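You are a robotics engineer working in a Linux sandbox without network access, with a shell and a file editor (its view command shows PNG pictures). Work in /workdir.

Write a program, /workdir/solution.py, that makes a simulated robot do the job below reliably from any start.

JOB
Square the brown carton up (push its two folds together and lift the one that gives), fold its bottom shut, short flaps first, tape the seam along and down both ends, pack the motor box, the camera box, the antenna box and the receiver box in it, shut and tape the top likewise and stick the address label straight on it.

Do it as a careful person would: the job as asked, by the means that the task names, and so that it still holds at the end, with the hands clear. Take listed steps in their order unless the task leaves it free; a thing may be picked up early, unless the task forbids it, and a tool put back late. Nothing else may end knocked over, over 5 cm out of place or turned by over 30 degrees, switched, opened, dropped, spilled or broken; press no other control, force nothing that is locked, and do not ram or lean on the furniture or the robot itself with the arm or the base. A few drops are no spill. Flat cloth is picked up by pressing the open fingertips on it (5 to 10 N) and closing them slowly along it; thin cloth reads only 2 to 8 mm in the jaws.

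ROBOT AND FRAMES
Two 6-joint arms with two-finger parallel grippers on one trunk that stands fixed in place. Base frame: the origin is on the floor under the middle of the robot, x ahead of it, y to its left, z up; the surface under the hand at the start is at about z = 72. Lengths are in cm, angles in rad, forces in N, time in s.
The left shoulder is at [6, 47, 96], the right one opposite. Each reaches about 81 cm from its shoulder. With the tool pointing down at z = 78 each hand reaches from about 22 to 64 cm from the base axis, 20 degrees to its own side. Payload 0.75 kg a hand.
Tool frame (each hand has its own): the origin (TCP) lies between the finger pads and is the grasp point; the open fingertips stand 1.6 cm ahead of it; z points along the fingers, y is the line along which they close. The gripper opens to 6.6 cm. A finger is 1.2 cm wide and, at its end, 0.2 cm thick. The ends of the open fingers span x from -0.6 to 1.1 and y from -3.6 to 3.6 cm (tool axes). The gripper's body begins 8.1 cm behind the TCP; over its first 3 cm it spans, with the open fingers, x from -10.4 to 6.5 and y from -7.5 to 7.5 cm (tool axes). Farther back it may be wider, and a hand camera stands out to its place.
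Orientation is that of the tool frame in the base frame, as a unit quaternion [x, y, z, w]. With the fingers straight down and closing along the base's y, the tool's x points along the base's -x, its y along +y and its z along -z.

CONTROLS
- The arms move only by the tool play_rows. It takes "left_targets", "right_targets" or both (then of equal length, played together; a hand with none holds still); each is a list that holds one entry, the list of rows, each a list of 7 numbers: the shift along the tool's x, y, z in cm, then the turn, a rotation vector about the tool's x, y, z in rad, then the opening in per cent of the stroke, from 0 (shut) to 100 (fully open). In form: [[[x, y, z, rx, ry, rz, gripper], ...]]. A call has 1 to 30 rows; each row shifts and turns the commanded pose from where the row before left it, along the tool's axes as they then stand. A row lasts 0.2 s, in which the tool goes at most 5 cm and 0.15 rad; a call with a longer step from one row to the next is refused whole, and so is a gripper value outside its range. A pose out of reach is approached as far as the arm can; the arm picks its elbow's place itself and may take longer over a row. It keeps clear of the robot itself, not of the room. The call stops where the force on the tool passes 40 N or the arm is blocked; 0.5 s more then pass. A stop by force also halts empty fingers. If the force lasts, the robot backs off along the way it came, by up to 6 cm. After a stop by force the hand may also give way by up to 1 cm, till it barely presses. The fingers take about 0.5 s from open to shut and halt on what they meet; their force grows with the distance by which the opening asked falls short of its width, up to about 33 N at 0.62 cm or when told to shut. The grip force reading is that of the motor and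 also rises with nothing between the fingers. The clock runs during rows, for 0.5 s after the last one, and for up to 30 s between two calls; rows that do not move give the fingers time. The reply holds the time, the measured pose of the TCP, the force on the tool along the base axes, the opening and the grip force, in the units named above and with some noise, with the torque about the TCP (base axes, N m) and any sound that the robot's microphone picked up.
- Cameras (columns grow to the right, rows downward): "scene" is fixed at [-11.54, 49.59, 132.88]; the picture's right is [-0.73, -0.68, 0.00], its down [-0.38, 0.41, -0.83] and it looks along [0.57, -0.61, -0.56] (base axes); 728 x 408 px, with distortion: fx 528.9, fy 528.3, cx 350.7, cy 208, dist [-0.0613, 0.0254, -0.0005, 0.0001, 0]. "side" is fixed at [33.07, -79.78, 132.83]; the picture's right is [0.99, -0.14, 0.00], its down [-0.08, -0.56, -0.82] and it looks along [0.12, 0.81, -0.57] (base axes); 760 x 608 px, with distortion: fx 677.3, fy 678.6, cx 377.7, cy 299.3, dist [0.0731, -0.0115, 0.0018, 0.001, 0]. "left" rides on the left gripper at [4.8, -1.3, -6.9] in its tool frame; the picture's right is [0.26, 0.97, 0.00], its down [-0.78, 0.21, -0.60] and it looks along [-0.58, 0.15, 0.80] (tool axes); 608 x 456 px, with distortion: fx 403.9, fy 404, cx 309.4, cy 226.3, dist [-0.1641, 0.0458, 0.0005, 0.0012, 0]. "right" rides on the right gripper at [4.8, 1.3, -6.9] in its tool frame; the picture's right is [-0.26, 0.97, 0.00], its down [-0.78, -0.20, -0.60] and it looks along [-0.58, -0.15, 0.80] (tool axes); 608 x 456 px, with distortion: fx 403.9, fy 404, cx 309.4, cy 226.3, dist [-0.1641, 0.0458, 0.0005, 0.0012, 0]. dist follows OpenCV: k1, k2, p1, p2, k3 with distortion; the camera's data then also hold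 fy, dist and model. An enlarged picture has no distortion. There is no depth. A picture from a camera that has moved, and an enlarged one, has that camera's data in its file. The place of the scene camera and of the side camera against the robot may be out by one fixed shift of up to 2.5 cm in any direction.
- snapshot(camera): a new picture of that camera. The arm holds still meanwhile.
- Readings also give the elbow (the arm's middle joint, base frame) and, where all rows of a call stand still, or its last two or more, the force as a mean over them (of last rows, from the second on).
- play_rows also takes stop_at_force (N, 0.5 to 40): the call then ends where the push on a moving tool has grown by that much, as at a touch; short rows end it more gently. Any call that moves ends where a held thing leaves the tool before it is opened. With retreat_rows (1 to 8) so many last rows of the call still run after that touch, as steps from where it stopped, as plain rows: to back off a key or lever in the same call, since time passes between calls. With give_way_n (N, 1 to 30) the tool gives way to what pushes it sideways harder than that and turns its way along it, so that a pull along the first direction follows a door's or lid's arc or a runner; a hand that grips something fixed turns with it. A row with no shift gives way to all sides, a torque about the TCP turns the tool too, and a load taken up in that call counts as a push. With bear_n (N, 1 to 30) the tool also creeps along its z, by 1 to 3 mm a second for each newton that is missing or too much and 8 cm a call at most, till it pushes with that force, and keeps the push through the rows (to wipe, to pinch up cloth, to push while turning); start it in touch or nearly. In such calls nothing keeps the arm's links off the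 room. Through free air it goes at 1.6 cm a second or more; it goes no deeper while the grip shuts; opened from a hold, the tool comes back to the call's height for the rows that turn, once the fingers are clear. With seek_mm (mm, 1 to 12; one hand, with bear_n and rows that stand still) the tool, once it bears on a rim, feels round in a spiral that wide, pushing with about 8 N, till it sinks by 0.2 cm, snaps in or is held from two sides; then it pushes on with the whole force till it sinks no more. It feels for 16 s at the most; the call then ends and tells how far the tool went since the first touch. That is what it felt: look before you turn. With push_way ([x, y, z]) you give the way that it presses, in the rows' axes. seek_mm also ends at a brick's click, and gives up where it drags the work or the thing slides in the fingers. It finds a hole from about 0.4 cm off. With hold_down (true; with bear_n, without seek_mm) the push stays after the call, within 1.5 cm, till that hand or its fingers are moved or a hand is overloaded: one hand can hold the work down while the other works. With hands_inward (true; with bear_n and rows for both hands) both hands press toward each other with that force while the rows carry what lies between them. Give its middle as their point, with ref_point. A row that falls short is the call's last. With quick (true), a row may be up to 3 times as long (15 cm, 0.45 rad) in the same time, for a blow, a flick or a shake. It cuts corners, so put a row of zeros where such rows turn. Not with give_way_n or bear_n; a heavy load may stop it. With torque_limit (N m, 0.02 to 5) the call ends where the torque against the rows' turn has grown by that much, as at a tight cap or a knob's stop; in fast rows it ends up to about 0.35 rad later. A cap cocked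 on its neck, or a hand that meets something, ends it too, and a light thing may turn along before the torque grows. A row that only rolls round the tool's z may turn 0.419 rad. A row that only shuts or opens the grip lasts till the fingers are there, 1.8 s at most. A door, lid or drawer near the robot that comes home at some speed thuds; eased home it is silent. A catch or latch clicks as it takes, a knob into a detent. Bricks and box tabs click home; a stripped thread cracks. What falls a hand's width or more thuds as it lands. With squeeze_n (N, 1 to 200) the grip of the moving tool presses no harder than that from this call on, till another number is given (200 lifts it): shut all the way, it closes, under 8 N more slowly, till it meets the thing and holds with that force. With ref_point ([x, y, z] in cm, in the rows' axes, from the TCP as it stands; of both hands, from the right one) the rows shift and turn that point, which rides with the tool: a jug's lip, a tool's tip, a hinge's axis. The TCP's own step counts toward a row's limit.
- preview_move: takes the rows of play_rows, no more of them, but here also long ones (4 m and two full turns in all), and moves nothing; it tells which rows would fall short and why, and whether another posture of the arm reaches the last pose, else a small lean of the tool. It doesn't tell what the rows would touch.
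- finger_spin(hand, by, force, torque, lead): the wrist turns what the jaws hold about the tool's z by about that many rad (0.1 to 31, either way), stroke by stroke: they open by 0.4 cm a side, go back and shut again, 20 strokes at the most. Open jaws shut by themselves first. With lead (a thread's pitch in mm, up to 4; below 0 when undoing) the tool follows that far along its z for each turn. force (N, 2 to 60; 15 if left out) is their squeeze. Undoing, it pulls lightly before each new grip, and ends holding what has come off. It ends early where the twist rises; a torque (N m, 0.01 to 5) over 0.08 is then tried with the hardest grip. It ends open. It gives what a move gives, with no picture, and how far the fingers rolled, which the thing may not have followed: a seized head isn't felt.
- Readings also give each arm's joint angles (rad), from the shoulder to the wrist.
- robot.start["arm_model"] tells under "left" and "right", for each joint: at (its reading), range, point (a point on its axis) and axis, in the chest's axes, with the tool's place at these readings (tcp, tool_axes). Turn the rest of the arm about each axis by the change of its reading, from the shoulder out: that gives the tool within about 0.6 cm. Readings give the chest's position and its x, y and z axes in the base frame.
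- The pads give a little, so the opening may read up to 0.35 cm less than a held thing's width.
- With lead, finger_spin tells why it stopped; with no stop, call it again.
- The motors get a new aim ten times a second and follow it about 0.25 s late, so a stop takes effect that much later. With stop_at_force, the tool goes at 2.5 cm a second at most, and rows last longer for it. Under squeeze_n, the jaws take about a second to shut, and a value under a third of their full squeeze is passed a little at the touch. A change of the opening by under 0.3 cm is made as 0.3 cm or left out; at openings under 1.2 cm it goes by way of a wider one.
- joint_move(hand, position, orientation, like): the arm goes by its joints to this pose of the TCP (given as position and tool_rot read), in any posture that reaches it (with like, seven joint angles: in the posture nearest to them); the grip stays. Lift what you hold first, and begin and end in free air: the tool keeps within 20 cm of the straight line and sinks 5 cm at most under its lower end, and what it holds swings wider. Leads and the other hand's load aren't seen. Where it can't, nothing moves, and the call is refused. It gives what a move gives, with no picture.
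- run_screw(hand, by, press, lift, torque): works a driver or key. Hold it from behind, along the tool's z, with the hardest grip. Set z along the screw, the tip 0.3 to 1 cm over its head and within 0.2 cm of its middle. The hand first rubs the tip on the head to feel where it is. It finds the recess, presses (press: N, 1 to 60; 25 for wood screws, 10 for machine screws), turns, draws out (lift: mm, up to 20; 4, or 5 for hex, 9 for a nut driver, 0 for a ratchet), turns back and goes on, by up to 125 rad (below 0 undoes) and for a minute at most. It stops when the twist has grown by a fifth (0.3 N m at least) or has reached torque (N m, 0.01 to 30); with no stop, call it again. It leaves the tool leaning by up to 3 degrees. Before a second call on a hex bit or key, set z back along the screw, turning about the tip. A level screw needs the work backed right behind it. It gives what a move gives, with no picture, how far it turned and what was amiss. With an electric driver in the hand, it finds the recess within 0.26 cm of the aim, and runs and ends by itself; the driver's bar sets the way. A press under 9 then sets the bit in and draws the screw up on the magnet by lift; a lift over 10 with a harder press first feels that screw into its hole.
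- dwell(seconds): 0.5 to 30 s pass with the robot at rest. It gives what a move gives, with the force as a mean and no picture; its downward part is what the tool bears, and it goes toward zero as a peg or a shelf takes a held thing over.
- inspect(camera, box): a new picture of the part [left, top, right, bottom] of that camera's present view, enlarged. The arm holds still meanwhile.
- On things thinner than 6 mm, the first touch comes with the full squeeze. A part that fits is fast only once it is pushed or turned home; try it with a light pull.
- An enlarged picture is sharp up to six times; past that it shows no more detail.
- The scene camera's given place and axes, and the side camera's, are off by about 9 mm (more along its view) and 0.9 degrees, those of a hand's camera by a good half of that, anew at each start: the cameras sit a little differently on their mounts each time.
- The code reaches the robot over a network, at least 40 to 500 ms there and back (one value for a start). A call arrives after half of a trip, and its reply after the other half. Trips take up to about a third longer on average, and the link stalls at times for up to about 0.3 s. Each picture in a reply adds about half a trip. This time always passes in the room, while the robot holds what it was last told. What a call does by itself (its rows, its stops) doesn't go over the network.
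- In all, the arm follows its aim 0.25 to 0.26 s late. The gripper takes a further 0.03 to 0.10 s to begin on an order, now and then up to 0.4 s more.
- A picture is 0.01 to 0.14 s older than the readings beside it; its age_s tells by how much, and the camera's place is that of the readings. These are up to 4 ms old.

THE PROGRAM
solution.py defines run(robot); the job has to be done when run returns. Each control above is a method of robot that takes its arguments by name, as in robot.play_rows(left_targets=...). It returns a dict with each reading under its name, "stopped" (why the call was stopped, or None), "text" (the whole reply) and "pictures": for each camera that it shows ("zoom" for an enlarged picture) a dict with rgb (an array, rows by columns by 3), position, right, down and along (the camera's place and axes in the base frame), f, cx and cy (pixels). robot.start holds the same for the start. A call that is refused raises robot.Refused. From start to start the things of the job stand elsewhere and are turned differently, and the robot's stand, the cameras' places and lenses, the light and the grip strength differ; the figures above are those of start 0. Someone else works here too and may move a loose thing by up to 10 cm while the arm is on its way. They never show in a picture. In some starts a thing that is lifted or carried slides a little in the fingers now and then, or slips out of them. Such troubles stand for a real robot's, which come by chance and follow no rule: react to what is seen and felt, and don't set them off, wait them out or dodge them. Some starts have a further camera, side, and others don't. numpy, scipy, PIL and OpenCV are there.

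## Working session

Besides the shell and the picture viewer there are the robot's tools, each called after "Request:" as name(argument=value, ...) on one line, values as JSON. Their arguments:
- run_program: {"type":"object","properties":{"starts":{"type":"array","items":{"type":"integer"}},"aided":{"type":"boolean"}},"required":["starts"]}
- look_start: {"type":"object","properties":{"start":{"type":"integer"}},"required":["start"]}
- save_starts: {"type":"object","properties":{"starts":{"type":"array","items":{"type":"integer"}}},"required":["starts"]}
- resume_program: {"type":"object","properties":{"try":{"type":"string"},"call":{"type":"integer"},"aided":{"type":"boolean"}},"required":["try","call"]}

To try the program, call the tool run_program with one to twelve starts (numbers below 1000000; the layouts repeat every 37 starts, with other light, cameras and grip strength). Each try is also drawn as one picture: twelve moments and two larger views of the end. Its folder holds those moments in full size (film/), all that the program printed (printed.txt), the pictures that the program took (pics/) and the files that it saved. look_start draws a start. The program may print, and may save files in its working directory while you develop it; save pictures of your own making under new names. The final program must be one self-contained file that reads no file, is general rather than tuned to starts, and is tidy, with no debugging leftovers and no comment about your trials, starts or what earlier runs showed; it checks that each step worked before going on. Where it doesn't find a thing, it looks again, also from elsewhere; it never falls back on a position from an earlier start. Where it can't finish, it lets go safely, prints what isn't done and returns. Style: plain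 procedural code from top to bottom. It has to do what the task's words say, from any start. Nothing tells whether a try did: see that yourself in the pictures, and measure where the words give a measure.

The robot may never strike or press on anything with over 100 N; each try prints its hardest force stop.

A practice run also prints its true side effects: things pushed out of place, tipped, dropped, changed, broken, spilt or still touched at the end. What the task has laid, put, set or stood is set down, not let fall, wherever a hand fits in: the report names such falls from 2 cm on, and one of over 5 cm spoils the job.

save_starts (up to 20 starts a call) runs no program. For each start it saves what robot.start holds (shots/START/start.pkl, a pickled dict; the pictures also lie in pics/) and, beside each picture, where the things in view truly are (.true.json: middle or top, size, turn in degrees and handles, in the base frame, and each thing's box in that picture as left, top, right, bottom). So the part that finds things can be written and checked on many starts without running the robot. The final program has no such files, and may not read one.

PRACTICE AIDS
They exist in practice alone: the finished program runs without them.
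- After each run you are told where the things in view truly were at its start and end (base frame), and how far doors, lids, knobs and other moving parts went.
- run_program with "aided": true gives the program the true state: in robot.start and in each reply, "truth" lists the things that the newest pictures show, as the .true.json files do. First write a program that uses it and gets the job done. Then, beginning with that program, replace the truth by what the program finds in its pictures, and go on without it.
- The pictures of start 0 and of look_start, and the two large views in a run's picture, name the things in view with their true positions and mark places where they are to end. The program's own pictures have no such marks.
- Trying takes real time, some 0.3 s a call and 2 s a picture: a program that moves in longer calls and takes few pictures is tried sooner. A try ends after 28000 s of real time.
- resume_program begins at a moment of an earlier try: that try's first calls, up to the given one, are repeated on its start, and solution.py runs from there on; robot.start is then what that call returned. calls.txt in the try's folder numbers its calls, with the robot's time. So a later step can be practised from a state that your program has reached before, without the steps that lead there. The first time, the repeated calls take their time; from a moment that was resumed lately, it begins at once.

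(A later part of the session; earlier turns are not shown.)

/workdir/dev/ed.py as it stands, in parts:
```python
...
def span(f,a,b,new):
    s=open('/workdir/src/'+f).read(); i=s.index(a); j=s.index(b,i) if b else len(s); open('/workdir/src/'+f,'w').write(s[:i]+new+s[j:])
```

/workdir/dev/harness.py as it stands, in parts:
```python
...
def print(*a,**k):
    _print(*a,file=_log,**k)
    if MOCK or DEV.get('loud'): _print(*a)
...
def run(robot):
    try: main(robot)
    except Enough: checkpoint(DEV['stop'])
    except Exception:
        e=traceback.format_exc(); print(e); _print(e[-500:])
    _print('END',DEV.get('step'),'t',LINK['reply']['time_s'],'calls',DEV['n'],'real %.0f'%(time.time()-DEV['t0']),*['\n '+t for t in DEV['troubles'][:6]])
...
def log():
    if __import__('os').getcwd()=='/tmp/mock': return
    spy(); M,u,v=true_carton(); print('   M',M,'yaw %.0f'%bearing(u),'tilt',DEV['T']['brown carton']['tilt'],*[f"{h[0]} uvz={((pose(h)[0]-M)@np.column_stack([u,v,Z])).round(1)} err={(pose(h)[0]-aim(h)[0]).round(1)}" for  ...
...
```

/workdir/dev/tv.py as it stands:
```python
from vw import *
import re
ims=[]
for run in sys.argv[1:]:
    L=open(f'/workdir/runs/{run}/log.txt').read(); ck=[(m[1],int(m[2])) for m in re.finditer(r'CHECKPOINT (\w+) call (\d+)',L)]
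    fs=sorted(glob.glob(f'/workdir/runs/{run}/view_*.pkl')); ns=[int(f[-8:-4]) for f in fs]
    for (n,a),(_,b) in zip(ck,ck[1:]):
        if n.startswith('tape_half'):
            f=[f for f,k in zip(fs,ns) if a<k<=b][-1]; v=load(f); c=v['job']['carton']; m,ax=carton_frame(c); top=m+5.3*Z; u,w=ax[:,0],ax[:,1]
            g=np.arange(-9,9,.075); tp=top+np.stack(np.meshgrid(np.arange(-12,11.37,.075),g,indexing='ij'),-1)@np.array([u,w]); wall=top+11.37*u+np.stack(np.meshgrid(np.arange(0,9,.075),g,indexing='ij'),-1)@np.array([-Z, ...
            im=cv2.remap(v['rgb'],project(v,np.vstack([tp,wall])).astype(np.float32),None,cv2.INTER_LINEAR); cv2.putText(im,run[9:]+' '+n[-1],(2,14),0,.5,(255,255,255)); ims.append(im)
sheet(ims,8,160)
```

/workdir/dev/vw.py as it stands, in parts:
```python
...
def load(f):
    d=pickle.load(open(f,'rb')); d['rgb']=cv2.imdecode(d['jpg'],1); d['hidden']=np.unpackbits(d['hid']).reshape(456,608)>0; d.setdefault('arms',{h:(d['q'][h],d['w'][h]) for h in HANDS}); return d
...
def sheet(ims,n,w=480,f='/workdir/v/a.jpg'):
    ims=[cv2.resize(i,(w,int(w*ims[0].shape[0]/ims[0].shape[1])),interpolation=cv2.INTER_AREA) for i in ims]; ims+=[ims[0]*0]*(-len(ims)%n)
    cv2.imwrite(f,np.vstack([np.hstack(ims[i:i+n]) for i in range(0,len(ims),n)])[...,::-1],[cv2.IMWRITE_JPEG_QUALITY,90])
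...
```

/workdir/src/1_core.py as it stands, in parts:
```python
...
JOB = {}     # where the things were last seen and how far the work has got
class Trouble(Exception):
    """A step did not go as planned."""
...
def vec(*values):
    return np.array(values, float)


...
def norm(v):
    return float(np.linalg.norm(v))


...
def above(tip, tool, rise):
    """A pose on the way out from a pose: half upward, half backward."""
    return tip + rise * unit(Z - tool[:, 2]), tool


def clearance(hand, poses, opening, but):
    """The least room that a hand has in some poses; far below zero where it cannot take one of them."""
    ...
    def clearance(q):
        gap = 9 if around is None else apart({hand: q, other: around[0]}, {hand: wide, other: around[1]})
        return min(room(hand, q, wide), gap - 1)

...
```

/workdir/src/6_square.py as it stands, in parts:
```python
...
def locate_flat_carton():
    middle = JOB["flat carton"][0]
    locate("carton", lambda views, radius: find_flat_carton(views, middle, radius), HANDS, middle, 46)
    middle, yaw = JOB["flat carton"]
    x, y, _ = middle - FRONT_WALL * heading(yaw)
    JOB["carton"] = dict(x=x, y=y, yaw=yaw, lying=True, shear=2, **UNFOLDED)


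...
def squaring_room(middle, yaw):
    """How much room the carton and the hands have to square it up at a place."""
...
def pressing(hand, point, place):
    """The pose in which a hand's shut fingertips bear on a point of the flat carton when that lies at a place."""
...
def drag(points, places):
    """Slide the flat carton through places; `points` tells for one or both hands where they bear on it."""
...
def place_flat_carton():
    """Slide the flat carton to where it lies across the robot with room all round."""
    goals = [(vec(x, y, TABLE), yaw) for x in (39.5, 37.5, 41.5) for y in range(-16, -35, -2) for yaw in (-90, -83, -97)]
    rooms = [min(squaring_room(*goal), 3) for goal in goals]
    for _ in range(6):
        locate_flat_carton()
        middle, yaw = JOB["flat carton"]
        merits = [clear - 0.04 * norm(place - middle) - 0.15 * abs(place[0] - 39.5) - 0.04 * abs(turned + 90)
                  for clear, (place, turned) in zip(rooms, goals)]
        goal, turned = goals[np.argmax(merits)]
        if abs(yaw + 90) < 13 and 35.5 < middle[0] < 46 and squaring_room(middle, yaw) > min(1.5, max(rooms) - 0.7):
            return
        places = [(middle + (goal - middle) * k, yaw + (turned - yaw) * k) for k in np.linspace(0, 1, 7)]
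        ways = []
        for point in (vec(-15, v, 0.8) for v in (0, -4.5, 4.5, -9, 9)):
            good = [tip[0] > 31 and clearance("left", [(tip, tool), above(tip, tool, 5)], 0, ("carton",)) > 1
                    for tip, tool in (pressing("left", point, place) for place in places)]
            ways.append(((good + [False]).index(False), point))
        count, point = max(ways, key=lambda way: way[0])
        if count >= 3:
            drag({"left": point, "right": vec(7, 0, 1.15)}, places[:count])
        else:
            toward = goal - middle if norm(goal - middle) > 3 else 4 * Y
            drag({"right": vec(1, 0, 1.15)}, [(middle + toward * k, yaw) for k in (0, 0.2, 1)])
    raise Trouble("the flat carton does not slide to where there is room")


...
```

```bash
cd /workdir; python3 - <<'P'
import sys; sys.path.insert(0,'dev')
from ed import *
span('src/6_square.py','    for _ in range(6):\n        locate_flat_carton()','    raise Trouble("the flat carton does not slide','''    for tries in range(8):
        locate_flat_carton()
        middle, yaw = JOB["flat carton"]
        if abs(yaw + 90) < 13 and 35.5 < middle[0] < 46 and squaring_room(middle, yaw) > min(1.5, max(rooms) - 0.7) - 0.15 * tries:
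            return
        merits = [clear - 0.04 * norm(place - middle) - 0.15 * abs(place[0] - 39.5) - 0.04 * abs(turned + 90)
                  for clear, (place, turned) in zip(rooms, goals)]
        goal, turned = goals[np.argmax(merits)]
        askew, ways = abs(turned - yaw) > 6, []
        for aside, v in itertools.product((0, 3, 6) if askew else (0,), (0, -4.5, 4.5, -9, 9)):
            places = [(middle + (goal + aside * Y - middle) * k, yaw + (turned - yaw) * k) for k in np.linspace(0, 1, 7)]
            good = [tip[0] > 31 and clearance("left", [(tip, tool), above(tip, tool, 5)], 0, ("carton",)) > 1
                    for tip, tool in (pressing("left", vec(-15, v, 0.8), place) for place in places)]
            ways.append((places[:(good + [False]).index(False)], vec(-15, v, 0.8)))
        places, point = max(ways, key=lambda way: len(way[0]))
        if len(places) >= 3:
            drag({"left": point, "right": vec(7, 0, 1.15)}, places)
        else:
            toward = vec(39.5 - middle[0], 5, 0) if askew else goal - middle
            drag({"right": vec(1, 0, 1.15)}, [(middle + toward * k, yaw) for k in (0, 0.2, 1)])
''')
P
cat dev/ed.py; sed -n '/^def place_flat_carton/,/^def open_carton/p' src/6_square.py | tail -8; dev/tp 136; cd dev; python3 tv.py 136_start31 136_start18 136_start33 136_start11 136_start15
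```

```text
def sub(f,a,b):
    s=open('/workdir/src/'+f).read(); assert s.count(a)==1,(f,a,s.count(a)); open('/workdir/src/'+f,'w').write(s.replace(a,b))
def span(f,a,b,new):
    s=open('/workdir/src/'+f).read(); i=s.index(a); j=s.index(b,i) if b else len(s); open('/workdir/src/'+f,'w').write(s[:i]+new+s[j:])
            drag({"left": point, "right": vec(7, 0, 1.15)}, places[:count])
        else:
            toward = goal - middle if norm(goal - middle) > 3 else 4 * Y
            drag({"right": vec(1, 0, 1.15)}, [(middle + toward * k, yaw) for k in (0, 0.2, 1)])
    raise Trouble("the flat carton does not slide to where there is room")


def open_carton():
start11 1 [0.74 0.28 1.11 0.91] do(-0.7 0.4 0.7|-0.) R RRR ed le ov R w2 R ta RR up R ag S of +++++
start11 2 [ 2.37 -0.28 1.34 0.91] R do(-1.6 -0.4 0.7|0.) RRR ed le ov R w2 R ta R up R ag S of +++++
start11 3 [1.96 0.22 0.89 0.89] do(-1.1 0.9 0.7|-0.6) R RRR ed le ov R w2 SR ta up SR ag S of +++++
start11 4 [5.53 0.64 1.09 0.84] R do(-0.8 0.1 0.7|-0.3) RRR ed le ov R w2 SR ta SRR up RSR ag S of +++++
start13 1 [ 3.88 -0.47 0.96 0.9 ] R do(-1.8 -0.6 0.7|0.7) RRR ed le ov R w2 R ta RR up R ag S of +++++
start13 2 [ 4.05 -0.28 0.8 0.9 ] R do(-1.9 -1.4 0.7|0.6) RRR ed R le ov w2 SR ta RR up R ag S of +++++
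start15 1 [0.61 0.11 1.46 0.89] R do(-1.7 0.4 0.7|0.4) RRR ed R le ov R w2 ta up ag S of +++++
start15 2 [-1.53 0.03 1.52 0.9 ] R do(-2. -0. 0.7|0.4) R RRR ed R le ov R w2 ta R up R ag S of +++++
start15 3 [0.54 0.04 1.4 0.9 ] R do(-2. 0.7 0.7|0.2) R RRR ed R le ov R w2 SR ta R up ag S of +++++
start15 4 [1.87 0.02 1.52 0.89] R do(-1.6 -0.2 0.7|0.5) RRR ed R le ov R w2 SR ta RSR up RSR ag S of +++++
start18 1 [1.64 0.06 1.35 0.93] do(-1.6 -0.1 0.7|0.4) R RRR ed R le ov R w2 ta R up R ag S of +++++
start18 2 [3.37 0.29 1.01 0.91] do(-2. -0.6 0.7|0.8) R RRR ed R le ov SR w2 ta R up R ag S of +++x
start18 2 [2.28 0.12 1.26 0.93] do(-1.6 -0.5 0.7|0.4) R RRR ed R le ov SR w2 ta R up R ag S of +++x
start18 2 [2.98 0.18 1.16 0.92] R do(-1.6 -0.8 0.7|0.5) R RRR ed R le ov R w2 ta R up R ag S of +++++
start18 3 [1.07 0.21 1.47 0.93] do(-0.9 -0.1 0.9|0.5) R RRR ed R le ov R w2 SR ta RSR up RSR ag S of +++++
start18 4 [3.52 0.4 1.04 0.94] R do(-1.8 -0.6 0.7|0.7) R RRR ed R le ov R w2 SR ta RSR up RR ag S of +++++
start19 1 [2.34 0.51 0.94 0.93] R do(-1.6 -0.4 0.7|1.4) RRR ed R le ov R w2 ta R up R ag S of +++++
start19 2 [3.13 0.96 0.83 0.91] do(-1.8 -0.6 0.7|0.8) R RRR ed R le ov R w2 R ta RR up R ag S of +++++
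start20 1 [3.17 0.31 0.24 0.9 ] do(-1.6 -0.3 0.7|0.2) R RRR ed R le ov R w2 ta RR up R ag S of +++++
start20 2 [-74.27 59.78 -44.34 0. ]
start20 2 [-18.19 4.26 0.48 0.68]
start20 2 [-19.67 4.67 0.2 0.69]
start20 2 [-7.13 3.06 -1.06 0.76] do(3.4 11.5 9.6|-10.5) ed le ov w2 ta up ag of +x
start22 1 [7.65 0.5 0.85 0.87] R do(-1.9 -0.7 0.7|1.) RRR ed le ov R w2 ta RR up R ag S of +++++
start22 2 [ 1.65 -0.39 1.37 0.88] R do(-1.8 -0.7 0.7|0.1) RRR ed R le ov R w2 ta RR up R ag S of +++++
start3 1 [4.82 0.88 0.62 0.92] do(-0.5 -0.1 0.7|-0.1) R RRR ed le ov R w2 ta RR up R ag S of +++++
start3 2 [2.88 0.69 0.41 0.92] do(-0.6 -0. 0.7|-0.7) R RRR ed le ov R w2 ta R up R ag S of +++++
start30 1 [2.28 0.37 1.12 0.9 ] R do(-1.3 -0.7 0.7|0.6) RRR ed le ov R w2 ta R up R ag S of +++++
start30 2 [ -51.08 292.15 -333.1 0. ]
start30 2 [-41.07 9.9 1.26 0.76]
start30 2 [-62.12 4.11 -1.1 0.71]
start30 2 [-16.11 3.38 -1.37 0.75]
start31 1 [3.67 0.62 1.06 0.88] do(-1.8 -0.7 0.7|0.4) R RRR ed R le ov R w2 ta R up R ag S of +++++
start31 2 [-2.6 0.67 2.02 0.94] do(-1.4 -1.4 0.7|1.) R RRR ed R le ov w2 SR ta R up R ag S of +++x
start31 2 [-1.2 0.71 1.79 0.9 ] do(-1.4 -1.5 0.7|0.5) R RR ed le ov w2 ta up ag S of +++x
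start31 2 [-2.58 1.03 1.95 0.93] do(-1.8 -2.3 0.7|1.3) ed le ov w2 ta R up R ag S of +++x
start31 2 [-1.87 0.75 2.14 0.84] R do(-1.8 -0.8 0.7|-0.1) R RRR ed le ov w2 ta up ag S of +++x
start33 1 [5.65 1.32 1.06 0.92] do(-0.3 -0.6 1.1|1.1) R RRR ed le ov R w2 R ta RR up R ag S of +++++
start33 2 [7.5 0.98 0.85 0.9 ] do(-1.5 -1.3 1.7|0.8) RS ed le ov R w2 R ta RR up R ag R RS of +x
start33 2 [10.52 0.81 1.16 0.91] do(-1.9 -1.6 0.7|0.8) R RRR ed R le ov R w2 ta R up R ag S of +++++Traceback (most recent call last):
  File "<stdin>", line 3, in <module>
  File "/workdir/dev/ed.py", line 4, in span
    s=open('/workdir/src/'+f).read(); i=s.index(a); j=s.index(b,i) if b else len(s); open('/workdir/src/'+f,'w').write(s[:i]+new+s[j:])
      ~~~~^^^^^^^^^^^^^^^^^^^
FileNotFoundError: [Errno 2] No such file or directory: '/workdir/src/src/6_square.py'
```

View /workdir/v/a.jpg

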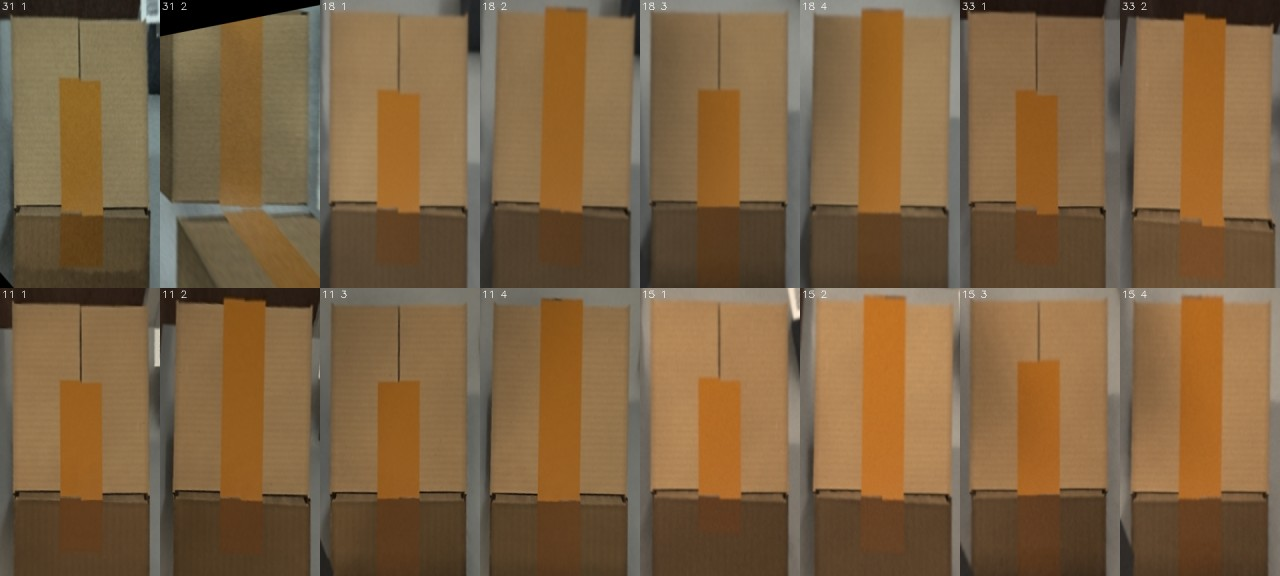

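```bash
cd /workdir; python3 - <<'P'
import sys; sys.path.insert(0,'dev')
from ed import *
span('6_square.py','    for _ in range(6):\n        locate_flat_carton()','    raise Trouble("the flat carton does not slide','''    for tries in range(8):
        locate_flat_carton()
        middle, yaw = JOB["flat carton"]
        if abs(yaw + 90) < 13 and 35.5 < middle[0] < 46 and squaring_room(middle, yaw) > min(1.5, max(rooms) - 0.7) - 0.15 * tries:
            return
        merits = [clear - 0.04 * norm(place - middle) - 0.15 * abs(place[0] - 39.5) - 0.04 * abs(turned + 90)
                  for clear, (place, turned) in zip(rooms, goals)]
        goal, turned = goals[np.argmax(merits)]
        askew, ways = abs(turned - yaw) > 6, []
        for aside, v in itertools.product((0, 3, 6) if askew else (0,), (0, -4.5, 4.5, -9, 9)):
            places = [(middle + (goal + aside * Y - middle) * k, yaw + (turned - yaw) * k) for k in np.linspace(0, 1, 7)]
            good = [tip[0] > 31 and clearance("left", [(tip, tool), above(tip, tool, 5)], 0, ("carton",)) > 1
                    for tip, tool in (pressing("left", vec(-15, v, 0.8), place) for place in places)]
            ways.append((places[:(good + [False]).index(False)], vec(-15, v, 0.8)))
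        places, point = max(ways, key=lambda way: len(way[0]))
        if len(places) >= 3:
            drag({"left": point, "right": vec(7, 0, 1.15)}, places)
        else:
            toward = vec(39.5 - middle[0], 5, 0) if askew else goal - middle
            drag({"right": vec(1, 0, 1.15)}, [(middle + toward * k, yaw) for k in (0, 0.2, 1)])
''')
P
W=150 dev/lg 136_start31 tape_half2 | grep -v "heard\|^tw\|^twist" | head -70; W=150 dev/lg 136_start18 tape_half2 turn_over | grep "contrast\|TROUBLE\|carton"; ls runs/136_start31/view_* | tail -40 | sed 's/.*view_//' | tr '\n' ' '
```

```text
CHECKPOINT tape_half2 call 231 t=481.7 real=600
486.3 carton x 38.3 y -10.8 yaw -267.8 N66 R95 F90 L95 err [-0.4 -0.7 0.1] yaw 2.2 q=0.86
520.7 carton x 38.8 y -9.2 yaw -162.8 N90 R95 F72 L95 err [-0.4 0.5 0.1] yaw 3.2 q=0.87
547.6 carton x 39.8 y -9.9 yaw -88.5 N90 R95 F84 L95 err [-0.4 0.4 0.1] yaw 1.5 q=0.89
566.4 gun err [-0.4 -0.2] yaw 0.9 q=0.59 (old)
close 0.86 5670 [ 0.02 -0.21 0. ] -0.30547286056255984
hung [-2.6 0.67 2.02 0.94]
down t=599.1 roller uvz [-1.4 -1.4 0.7] swivel -1.0 (-2.6) play -0.1 off model [ 1. 0.3 -0.7] F [17. 11. 9.] w 2.18 grip 25.7 
edge t=604.8 roller uvz [ 8.1 -1. 0.8] swivel -1.1 (-2.6) play 2.9 off model [0.9 1.7 1. ] F [11. 4. 7.] w 2.19 grip 26.1 
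leant t=609.4 roller uvz [ 9.8 -1.7 0.7] swivel -1.7 (-2.6) play 4.1 off model [0.5 2.3 1.2] F [1. 1. 2.] w 2.24 grip 26.2 
over t=611.8 roller uvz [13. -2.4 -3.2] swivel -0.9 (-2.6) play -2.7 off model [ 0.8 -0.5 1.1] F [-1. -1. 0.] w 2.21 grip 26.1 
w2 t=614.2 roller uvz [12.3 -1.8 -4.8] swivel 0.2 (-2.6) play -8.0 off model [ 1.3 -2.7 0.7] F [ 11. -15. -4.] w 2.35 grip 26.3 
tab t=616.4 roller uvz [12.3 -1.4 -6.9] swivel 0.1 (-2.6) play -8.1 off model [ 1.2 -2.7 0.6] F [ -0. -11. 2.] w 2.37 grip 25.9 
up t=620.0 roller uvz [12.4 -1.4 -2.5] swivel 0.6 (-2.6) play -9.1 off model [ 1.4 -3.2 0.5] F [ 1. -10. -12.] w 2.46 grip 25.5 
again t=622.9 roller uvz [12.3 -2.1 -7.6] swivel 0.2 (-2.6) play -7.9 off model [ 1.3 -2.8 0.6] F [ 1. -4. 1.] w 2.4 grip 26.0 
off t=629.4 roller uvz [24. -1.7 -7. ] swivel -0.7 (-2.6) play -7.2 off model [ 1. -2.4 0.4] F [-11. 2. -8.] w 2.3 grip 25.8 
contrast [0.65 0.66]
contrast [0.62 0.62]
contrast [0.53 0.54]
contrast [0.02 0.06]
contrast [0.55 0.56]
contrast [0.49 0.49]
contrast [0.44 0.45]
contrast [0.03 0.15]
contrast [0.35 0.36]
contrast [0.39 0.4 ]
contrast [0.35 0.36]
contrast [0.44 0.27]
contrast [0.23 0.23]
contrast [0.35 0.36]
contrast [0.39 0.4 ]
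contrast [0.35 0.36]
contrast [0.44 0.27]
contrast [0.23 0.23]
TROUBLE 659.1 call 318 tape_half:1862 > locate:1010 the tape is not to be seen
tape half: the tape is not to be seen
672.1 carton x 39.8 y -10.0 yaw -89.4 N90 R95 F66 L95 err [-0.7 0.2 0.1] yaw 0.6 q=0.85
685.9 gun err [-0.5 -0.2] yaw 0.8 q=0.68 (old)
close 0.90 6032 [ 0.03 -0.39 0. ] 0.047913625508670066
hung [-1.2 0.71 1.79 0.9 ]
down t=721.0 roller uvz [-1.4 -1.5 0.7] swivel -0.6 (-1.2) play -0.4 off model [ 0.5 0.3 -0.8] F [18. 11. 7.] w 2.18 grip 25.4 
edge t=726.8 roller uvz [ 8.2 -1.6 0.7] swivel 0.0 (-1.2) play 2.6 off model [0.7 1.5 1. ] F [10. 4. 7.] w 2.19 grip 26.1 
leant t=731.4 roller uvz [ 8.8 -2.4 1. ] swivel -0.5 (-1.2) play 6.5 off model [0.4 3.2 1.3] F [1. 2. 2.] w 2.26 grip 25.8 
over t=733.7 roller uvz [11.7 -1.8 0.1] swivel 0.2 (-1.2) play 4.4 off model [0.7 2.3 1.4] F [ 1. -10. 10.] w 2.22 grip 26.6 
w2 t=736.2 roller uvz [ 6.6 -4.8 1. ] swivel 3.7 (-1.2) play 3.7 off model [2.1 2. 1.2] F [ 7. -2. 1.] w 2.21 grip 26.0 
tab t=738.4 roller uvz [ 5.8 -4.5 0.9] swivel 3.8 (-1.2) play 7.0 off model [2.2 3.5 1.3] F [ 0. -2. 10.] w 2.3 grip 26.1 
up t=742.0 roller uvz [ 8. -3.8 1.3] swivel 2.3 (-1.2) play -1.0 off model [1.7 0.2 1.1] F [ 2. -1. -11.] w 2.18 grip 25.9 
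again t=745.0 roller uvz [ 6.7 -3.7 0.8] swivel 3.4 (-1.2) play 9.2 off model [2.1 4.5 1.3] F [ 3. -2. 11.] w 2.54 grip 26.0 
off t=752.0 roller uvz [24. -4.9 -7.2] swivel 4.1 (-1.2) play -7.7 off model [ 2.8 -2.7 0.5] F [-3. 0. -3.] w 2.34 grip 25.8 
contrast [0.65 0.66]
contrast [0.62 0.62]
contrast [0.53 0.53]
contrast [0.02 0.02]
contrast [0.53 0.54]
contrast [0.48 0.48]
contrast [0.43 0.44]
contrast [0.01 0.08]
contrast [0.36 0.37]
contrast [0.38 0.38]
contrast [0.35 0.35]
contrast [0.36 0.25]
contrast [0.07 0.13]
contrast [0.36 0.37]
contrast [0.38 0.38]
contrast [0.35 0.35]
contrast [0.36 0.25]
contrast [0.07 0.13]
TROUBLE 781.1 call 382 tape_half:1862 > locate:1010 the tape is not to be seen
tape half: the tape is not to be seen
793.6 carton x 40.1 y -10.0 yaw -88.9 N90 R95 F66 L95 err [-0.7 0.3 0.1] yaw 1.1 q=0.86
524.0 carton x 39.2 y -10.7 yaw -269.0 N90 R95 F90 L95 err [ 0.4 -0.4 0.1] yaw 1.0 q=0.88
563.6 carton x 39.3 y -9.3 yaw -164.4 N90 R95 F90 L95 err [0.5 0.2 0.1] yaw 1.6 q=0.89
592.8 carton x 39.5 y -10.1 yaw -87.9 N90 R95 F90 L95 err [0.2 0.2 0.1] yaw 0.1 q=0.90
contrast [0.64 0.65]
contrast [0.58 0.59]
contrast [0.52 0.52]
contrast [0.01 0. ]
contrast [0.51 0.52]
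contrast [0.47 0.48]
contrast [0.46 0.45]
contrast [0.04 0.04]
contrast [0.33 0.35]
contrast [0.32 0.31]
contrast [0.15 0.14]
contrast [0.18 0.1 ]
contrast [0.05 0.08]
contrast [0.33 0.35]
contrast [0.32 0.31]
contrast [0.15 0.14]
contrast [0.18 0.1 ]
contrast [0.05 0.08]
TROUBLE 707.0 call 318 tape_half:1862 > locate:1010 the tape is not to be seen
720.5 carton x 39.8 y -10.1 yaw -87.3 N90 R95 F90 L95 err [0.2 0.4 0.1] yaw 1.7 q=0.90
contrast [0.64 0.65]
contrast [0.58 0.58]
contrast [0.52 0.51]
contrast [0.01 0.01]
contrast [0.5 0.52]
contrast [0.47 0.48]
contrast [0.45 0.45]
contrast [0.07 0.08]
contrast [0.03 0.04]
contrast [0.32 0.34]
contrast [0.34 0.33]
contrast [0.16 0.15]
contrast [0.15 0.1 ]
contrast [0.1 0.08]
contrast [0.32 0.34]
contrast [0.34 0.33]
contrast [0.16 0.15]
contrast [0.15 0.1 ]
contrast [0.1 0.08]
TROUBLE 835.5 call 383 tape_half:1862 > locate:1010 the tape is not to be seen
849.0 carton x 39.9 y -10.4 yaw -87.8 N90 R95 F90 L95 err [0.1 0.1 0.1] yaw 1.2 q=0.89
contrast [0.64 0.65]
contrast [0.59 0.59]
contrast [0.52 0.51]
contrast [0.28 0.27]
contrast [0.26 0.24]
carton [47.7, -10.4, 84.6] 91.0 90 Bb=90.9 Fb=90.7 Lb=97.3 Rb=101.8
0187.pkl 0189.pkl 0200.pkl 0231.pkl 0233.pkl 0234.pkl 0247.pkl 0248.pkl 0260.pkl 0261.pkl 0269.pkl 0271.pkl 0283.pkl 0313.pkl 0315.pkl 0317.pkl 0325.pkl 0326.pkl 0331.pkl 0333.pkl 0345.pkl 0377.pkl 0379.pkl 0381.pkl 0389.pkl 0390.pkl 0398.pkl 0400.pkl 0412.pkl 0443.pkl 0445.pkl 0447.pkl 0455.pkl 0456.pkl 0464.pkl 0466.pkl 0478.pkl 0510.pkl 0512.pkl 0514.pkl 
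```

```bash
cd /workdir/dev; cat > t34.py <<'P'
from vw import *
ims=[]
for a in sys.argv[1:]:
    run,*ns=a.split(':')
    for n in ns:
        v=load('/workdir/runs/%s/view_%04d.pkl'%(run,int(n))); im=np.clip(v['rgb']*1.3,0,255).astype(np.uint8); cv2.putText(im,run[9:]+' '+n,(2,24),0,.8,(255,255,255),2); ims.append(im)
sheet(ims,3,426)
P
ls ../runs/136_start18/view_03[0-9]* | sed 's/.*view_//' | tr '\n' ' '; python3 t34.py 136_start31:313:315:317:200 136_start18:313:315
```

```text
0313.pkl 0315.pkl 0317.pkl 0325.pkl 0326.pkl 0331.pkl 0333.pkl 0335.pkl 0346.pkl 0378.pkl 0380.pkl 0382.pkl 0390.pkl 0391.pkl 0397.pkl 0399.pkl 
```

View /workdir/v/a.jpg

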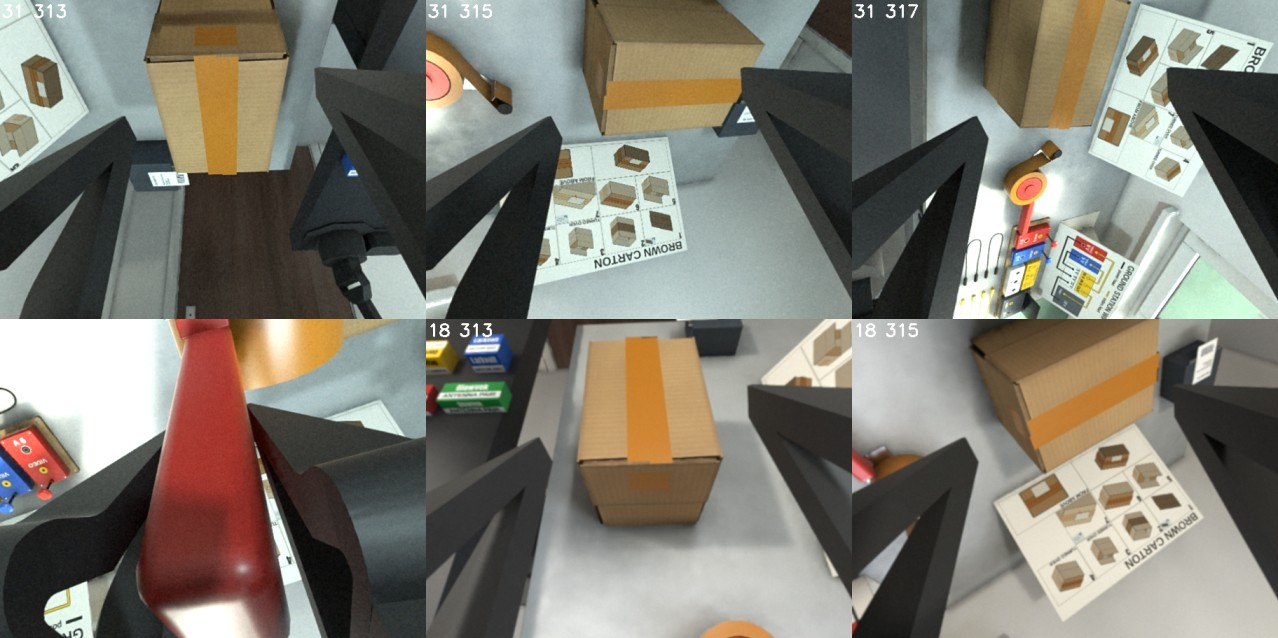

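```bash
cd /workdir; cat > dev/tq <<'P'
#!/usr/bin/env python3
import sys,re,glob
for pat in sys.argv[1:]:
  for f in sorted(glob.glob(f'/workdir/runs/{pat}*/log.txt')):
    out=[];cur=None;nc=0
    for l in open(f):
        l=l.strip()
        if l.startswith('CHECKPOINT'): step=l.split()[1]
        if l.startswith('hung'): cur=[f.split('/')[3].replace('_start','/'),step[-1]]; out.append(cur); nc=0; continue
        if cur is None: continue
        m=re.match(r'(down|edge|leant|over|w2|tab|up|again|off) t=.*uvz \[(.*?)\].*off model \[(.*?)\]',l)
        if m and m[1] in('leant','over','w2','tab','up','again'):
            u,v,z=m[2].split(); cur.append('%s %4s,%4s'%(m[1][:2],u,z))
            if m[1]=='up': cur.append('v%4s off(%s)'%(v,' '.join(m[3].split())))
        m=re.match(r'contrast \[(.*?)\]',l)
        if m:
            nc+=1
            if nc in(4,5): cur.append('%.2f'%min(map(float,m[1].split() or [0])))
        if l.startswith('CHECKPOINT'): cur=None
    for o in out:
        if len(o)>3: print(' '.join(o))
P
chmod +x dev/tq; dev/tq 136 135
```

```text
136/11 1 le 10.4, 0.9 ov 12.8,-1.9 w2 12.6,-4.2 ta 12.6,-6.1 up 12.6,-1.5 v 0.7 off(0.2 -2.5 0.3) ag 12.6,-6.8 0.24 0.21
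136/11 2 le 12.2,-1.5 ov 12.8,-2.4 w2 12.3, -4. ta 12.2,-5.7 up 12.2,-1.1 v 0.5 off(0.2 -2.3 0.3) ag 12.3,-6.6 0.22 0.20
136/11 3 le 12.4,-1.9 ov 13.3,-2.8 w2 12.5,-4.5 ta 12.4,-6.7 up 12.4,-1.4 v 1.8 off(-0.3 -2.4 0.3) ag 12.4,-7.2 0.22 0.20
136/11 4 le 10.2, 0.9 ov 12.6,-1.6 w2 12.4,-4.5 ta 12.3,-6.4 up 12.4,-1.5 v 1.1 off(0.1 -2.6 -0.) ag 12.4, -7. 0.23 0.21
136/13 1 le 10.7, 0.8 ov 13.2,-2.2 w2 12.7,-4.3 ta 12.7,-6.3 up 12.6,-1.7 v 0.1 off(-0.2 -2.7 -0.1) ag 12.7,-6.8 0.28 0.25
136/13 2 le  9.9, 0.8 ov 12.7,-2.4 w2 12.2,-4.5 ta 12.1,-6.5 up 12.3,-1.7 v-0.8 off(0.4 -2.6 -0.1) ag 12.2,-7.1 0.27 0.26
136/15 1 le 10.7, 0.9 ov 14.1, -3. w2 12.6,-4.1 ta 12.6,-6.1 up 12.4,-1.5 v 1.5 off(0.1 -2.8 0.2) ag 12.6,-7.1 0.18 0.16
136/15 2 le 10.2, 0.7 ov 14.2,-4.1 w2  12.,-4.5 ta 12.1,-6.4 up 12.1,-1.7 v 0.9 off(0.3 -2.7 0.3) ag 12.3,-7.3 0.18 0.17
136/15 3 le 10.2, 0.7 ov 13.8,-3.3 w2 12.4,-4.7 ta 12.2,-6.8 up 12.1,-1.5 v 1.9 off(0.3 -2.7 0.3) ag 12.3,-7.4 0.18 0.17
136/15 4 le  10., 0.9 ov 13.1,-2.7 w2 12.5,-4.7 ta 12.5,-6.8 up 12.5,-1.9 v 1.4 off(0.6 -3.4 0.1) ag 12.4,-7.4 0.22 0.19
136/18 1 le  9.7, 0.9 ov 14.2,-4.5 w2 12.5,-5.2 ta 12.5,-7.1 up 12.4,-2.9 v 0.8 off(-0.4 -3.8 0.3) ag 12.5,-7.9 0.26 0.24
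136/18 2 le  9.4, 0.9 ov  14.,-4.6 w2 12.2,-5.1 ta 12.3,-7.3 up 12.1,-2.9 v 0.3 off(-0. -3.7 0.4) ag 12.2,-8.1 0.00 0.51
136/18 2 le  9.5, 0.8 ov  13.,-3.5 w2 12.2, -5. ta 12.2,-7.1 up 12.1,-2.6 v 0.3 off(-0. -3.9 0.4) ag 12.1,-7.9 0.01 0.50
136/18 2 le  9.5, 0.8 ov 13.2,-3.7 w2  12.,-4.9 ta 12.2,-7.3 up 12.2,-2.4 v 0.7 off(-0.4 -3.7 0.5) ag 12.2,-7.9 0.27 0.24
136/18 3 le  9.9, 0.8 ov 12.7,-2.7 w2 12.2,-4.7 ta 12.2,-6.9 up 12.2, -2. v 1.3 off(0.2 -3.6 0.2) ag 12.3,-7.6 0.28 0.27
136/18 4 le  9.7, 0.7 ov  13.,-2.8 w2 12.3,-4.8 ta 12.3, -7. up 12.4,-2.4 v 0.9 off(0.9 -4.1 0.3) ag 12.4,-7.8 0.25 0.24
136/19 1 le 10.6, 0.9 ov 14.1,-3.2 w2 12.5,-4.4 ta 12.5,-6.4 up 12.7,-1.7 v 0.4 off(0.5 -2.5 0.) ag 12.7,-7.2 0.24 0.23
136/19 2 le 10.2, 0.9 ov 13.2,-2.4 w2 11.9,-4.2 ta  12.,-6.1 up  12.,-1.5 v 0.3 off(0.4 -2.5 0.2) ag 11.9,-6.8 0.32 0.28
136/20 1 le 10.1, 0.9 ov 12.5,-1.7 w2 12.6,-4.5 ta 12.5,-6.3 up 12.6,-1.7 v 0.6 off(0. -2.7 -0.2) ag 12.6,-6.9 0.59 0.60
136/20 2 le 19.9,  3. ov 21.2, 2.7 w2 16.5, 3.8 ta 16.3, 2.1 up 16.3,  7. v11.8 off(-10.6 -0.2 -11.2) ag 18.3, 0.4 0.00 0.25
136/22 1 le 10.3,  1. ov 13.3,-2.3 w2 12.5,-4.6 ta 12.5,-6.4 up 12.5,-1.7 v 0.5 off(-0.2 -2.6 0.5) ag 12.5,-7.2 0.29 0.27
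136/22 2 le  9.9, 0.9 ov 12.8,-2.2 w2 12.2,-4.5 ta 12.2,-6.5 up 12.2,-1.8 v -0. off(-0.5 -2.5 0.4) ag 12.1, -7. 0.30 0.28
136/3 1 le 10.5, 0.8 ov 15.1,-4.6 w2 12.6,-4.6 ta 12.7,-6.7 up 12.6,-1.9 v-0.2 off(-0.5 -2.7 0.4) ag 12.6,-7.6 0.36 0.34
136/3 2 le 12.1,-2.2 ov 13.3,-2.9 w2 12.1,-4.4 ta 12.2,-6.5 up 12.2,-1.8 v 0.4 off(-1.2 -3. 0.2) ag 12.1,-7.3 0.37 0.35
136/30 1 le 10.7,  1. ov 14.2,-3.2 w2 12.5,-4.4 ta 12.5,-6.6 up 12.5,-1.5 v 0.5 off(-0.2 -2.7 0.1) ag 12.4,-7.1 0.24 0.23
136/31 1 le  9.7, 0.8 ov 13.6,-3.6 w2 12.5, -5. ta 12.7,-7.2 up 12.6,-2.4 v 0.3 off(-0.1 -3. 0.5) ag 12.5,-7.8 0.48 0.47
136/31 2 le  9.8, 0.7 ov  13.,-3.2 w2 12.3,-4.8 ta 12.3,-6.9 up 12.4,-2.5 v-1.4 off(1.4 -3.2 0.5) ag 12.3,-7.6 0.02 0.55
136/31 2 le  8.8,  1. ov 11.7, 0.1 w2  6.6,  1. ta  5.8, 0.9 up   8., 1.3 v-3.8 off(1.7 0.2 1.1) ag  6.7, 0.8 0.02 0.53
136/31 2 le  9.1, 0.8 ov 12.8,-3.6 w2 12.2,-5.3 ta 12.2,-7.5 up 12.3,-2.8 v-1.4 off(0.3 -3.4 0.4) ag 12.3,-8.4 0.02 0.55
136/31 2 le  8.9, 0.9 ov 11.5, 0.2 w2  6.6,  1. ta  5.7, 0.9 up  7.7, 1.3 v -3. off(1. 0.3 1.1) ag  6.3,  1. 0.02 0.54
136/33 1 le 10.7, 0.9 ov 14.1, -3. w2 12.7,-4.1 ta 12.6,-6.1 up 12.6,-1.3 v 0.3 off(0.3 -2.1 0.3) ag 12.7,-7.1 0.27 0.24
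136/33 2 le 12.1,-0.4 ov 13.4,-1.3 w2  12.,-2.9 ta 12.1,-5.1 up  10., 0.8 v-0.9 off(0.6 -2.2 -0.4) ag  8.3,  1. 0.00 0.09
136/33 2 le  9.1, 0.9 ov 12.2,-2.4 w2 12.2,-4.6 ta 12.2,-6.4 up 12.1,-1.4 v 0.9 off(0.5 -2.3 0.5) ag 12.2, -7. 0.35 0.25
135/0 1 le 10.2,  1. ov 13.2,-2.2 w2 12.5,-4.5 ta 12.5,-6.4 up 12.6,-1.1 v  1. off(-0.2 -2.9 -0.3) ag 12.4,-7.1 0.31 0.30
135/0 2 le 10.4, 0.8 ov 13.4,-2.7 w2 12.4,-4.3 ta 12.4,-6.3 up 11.5, 0.3 v 0.7 off(0.3 -2. 0.) ag  7.8, 0.9 0.33 0.31
135/0 3 le 10.1, 0.8 ov 12.5,-1.8 w2 12.3,-4.5 ta 12.2,-6.7 up 12.3,-0.8 v 1.6 off(-0.2 -2.9 -0.3) ag 12.3,-7.3 0.57 0.51
135/0 4 le 12.3,-1.9 ov 13.4,-2.8 w2 12.3,-4.5 ta 12.3,-6.5 up 12.4,-0.6 v 1.1 off(0.1 -2.6 -0.7) ag 12.4,-7.1 0.31 0.29
135/11 1 le 10.5, 0.7 ov 13.2,-2.2 w2 12.6,-4.2 ta 12.7,-6.2 up  12., 0.3 v  1. off(0.4 -2.3 0.3) ag  7.8, 0.9 0.22 0.19
135/15 1 le 10.1, 0.9 ov 14.8,-4.9 w2 12.6,-5.1 ta 12.6,-7.1 up 12.7,-1.6 v 1.7 off(-0.4 -2.9 0.3) ag 12.6,-7.8 0.01 0.51
135/15 1 le 10.1, 0.9 ov 14.1,-4.2 w2 12.6,-4.8 ta 12.6,-6.9 up 12.7,-1.6 v 0.6 off(0.2 -3.5 0.1) ag 12.6,-7.7 0.17 0.16
135/15 2 le  10., 0.8 ov 13.4,-3.3 w2 12.1,-4.2 ta 12.3,-6.7 up 12.2, -1. v 1.4 off(-0.2 -3.3 0.1) ag 12.1,-7.4 0.17 0.16
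135/23 1 le 10.6, 0.7 ov 13.3,-2.3 w2 12.3,-4.1 ta 12.4,-6.1 up 11.4, 0.5 v 1.4 off(-0.3 -1.4 0.4) ag  7.9, 0.9 0.37 0.34
135/23 2 le 12.3,-1.7 ov 13.5,-2.1 w2 12.3, -4. ta 12.2,-5.9 up 10.5, 0.8 v-0.3 off(0.9 -2.4 0.1) ag  8.3, 0.7 0.36 0.33
135/23 3 le 10.2, 0.8 ov 12.9,-1.9 w2 12.3,-4.3 ta 12.4,-6.5 up 11.4, 0.3 v 1.4 off(0.6 -2.5 -0.) ag 11.3, 0.4 0.33 0.31
135/23 4 le 12.5,-1.4 ov 13.8,-2.3 w2 12.4,-3.9 ta 12.4, -6. up 11.2, 0.5 v 1.3 off(0.8 -2.4 -0.1) ag  8.2, 0.9 0.33 0.30
135/24 1 le  9.1, 0.9 ov 12.2,-2.4 w2  12.,-4.8 ta  12.,-6.9 up 12.2,-1.6 v 0.2 off(0.9 -2.7 0.1) ag 12.2,-7.6 0.30 0.32
135/24 2 le  9.8, 0.9 ov 12.9,-2.9 w2 12.7,-4.9 ta 12.8, -7. up 12.8,-1.7 v 1.1 off(-0.1 -2.5 0.1) ag 12.8,-7.8 0.34 0.31
135/24 3 le 10.2, 0.8 ov 12.6,-1.6 w2 12.6,-4.4 ta 12.4,-6.4 up 11.5, 0.4 v 1.5 off(0.5 -1.3 0.3) ag 11.6, 0.2 0.39 0.32
135/24 4 le  9.1, 0.8 ov 11.6, 0.2 w2 11.3, 0.3
135/24 4 le 10.3, 0.7 ov 12.3,-1.2 w2 12.3, -4. ta 12.3,-6.3 up 10.1, 0.8 v 0.8 off(1.5 -1.9 0.6) ag  7.4, 0.8 0.41 0.35
135/31 1 le  9.8,  1. ov 13.9,-3.8 w2 12.5,-4.8 ta 12.6, -7. up 12.5,-1.5 v 0.3 off(-0.5 -2.8 0.5) ag 12.7,-7.8 0.16 0.17
135/31 2 le  8.9, 0.8 ov 12.9,-4.2 w2  12.,-5.3 ta  12.,-7.4 up 11.9,-1.7 v-0.6 off(-0.2 -3.2 0.6) ag 11.9, -8. 0.16 0.15
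135/33 1 le 10.4, 0.8 ov 13.3,-2.4 w2 12.5,-4.3 ta 12.5,-6.4 up 12.5,-0.6 v 0.7 off(0.2 -2.2 0.5) ag 12.5,-6.6 0.26 0.23
135/33 2 le 12.1, -2. ov 12.9,-2.5 w2 12.1,-4.3 ta 12.2,-6.5 up  12.,-0.9 v-0.2 off(0.4 -2.3 0.6) ag 12.1,-7.1
135/6 1 le 10.6,  1. ov 15.3,-4.6 w2 12.7,-4.6 ta 12.5,-6.6 up 12.5,-0.9 v 0.7 off(-0.2 -2.9 -0.2) ag 12.5,-7.2 0.31 0.29
135/6 2 le 12.1,-1.8 ov 13.2,-2.6 w2  12.,-4.2 ta 12.1,-6.3 up 12.2,-0.9 v-0.2 off(-0.1 -2.8 -0.1) ag 12.2,-7.2 0.27 0.25
135/6 3 le 12.3,-1.7 ov 13.7,-2.7 w2 12.4,-4.3 ta 12.3,-6.4 up 11.6, 0.3 v 0.6 off(0.1 -2.7 -0.3) ag 11.3, 0.4 0.28 0.25
135/6 4 le  13.,-0.7 ov 14.3,-1.4 w2 12.3, -3. ta 12.4,-5.3 up 11.7, 0.7 v  1. off(-0.1 -2.7 -0.7) ag 11.6, 0.3 0.00 0.12
135/6 4 le 10.4, 0.7 ov 13.1,-2.2 w2 12.5,-4.5 ta 12.3,-6.6 up 12.3,-0.5 v 1.8 off(0.4 -2.6 -0.) ag 11.2, 0.4
135/6 4 le  9.9, 0.8 ov 12.5, -2. w2 12.4,-4.6 ta 12.6,-6.9 up 12.5,-1.1 v 0.9 off(0.1 -3.6 -0.2) ag 12.5,-7.6 0.28 0.26
135/8 1 le 10.4, 0.8 ov 13.1,-2.4 w2 12.4,-4.7 ta 12.3,-6.4 up 12.5,-1.2 v  1. off(-0.4 -2.7 0.2) ag 12.3,-7.2 0.47 0.48
135/8 2 le  9.9, 0.8 ov 12.6,-2.2 w2 12.1,-4.4 ta 12.2,-6.5 up 12.2,-0.8 v 0.9 off(-0.6 -2.7 0.4) ag 12.1,-6.9 0.41 0.43
135/8 3 le 12.3,-1.8 ov 13.4,-2.6 w2 12.1,-4.4 ta 12.1,-6.5 up 11.3, 0.3 v 0.7 off(0. -1.9 0.5) ag 11.2, 0.3 0.50 0.43
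135/8 4 le  9.7, 0.9 ov 12.6,-2.3 w2 12.4,-4.8 ta 12.5,-6.8 up 12.5,-1.1 v 1.4 off(-0.4 -2.4 0.4) ag 12.5,-7.6 0.51 0.48
```

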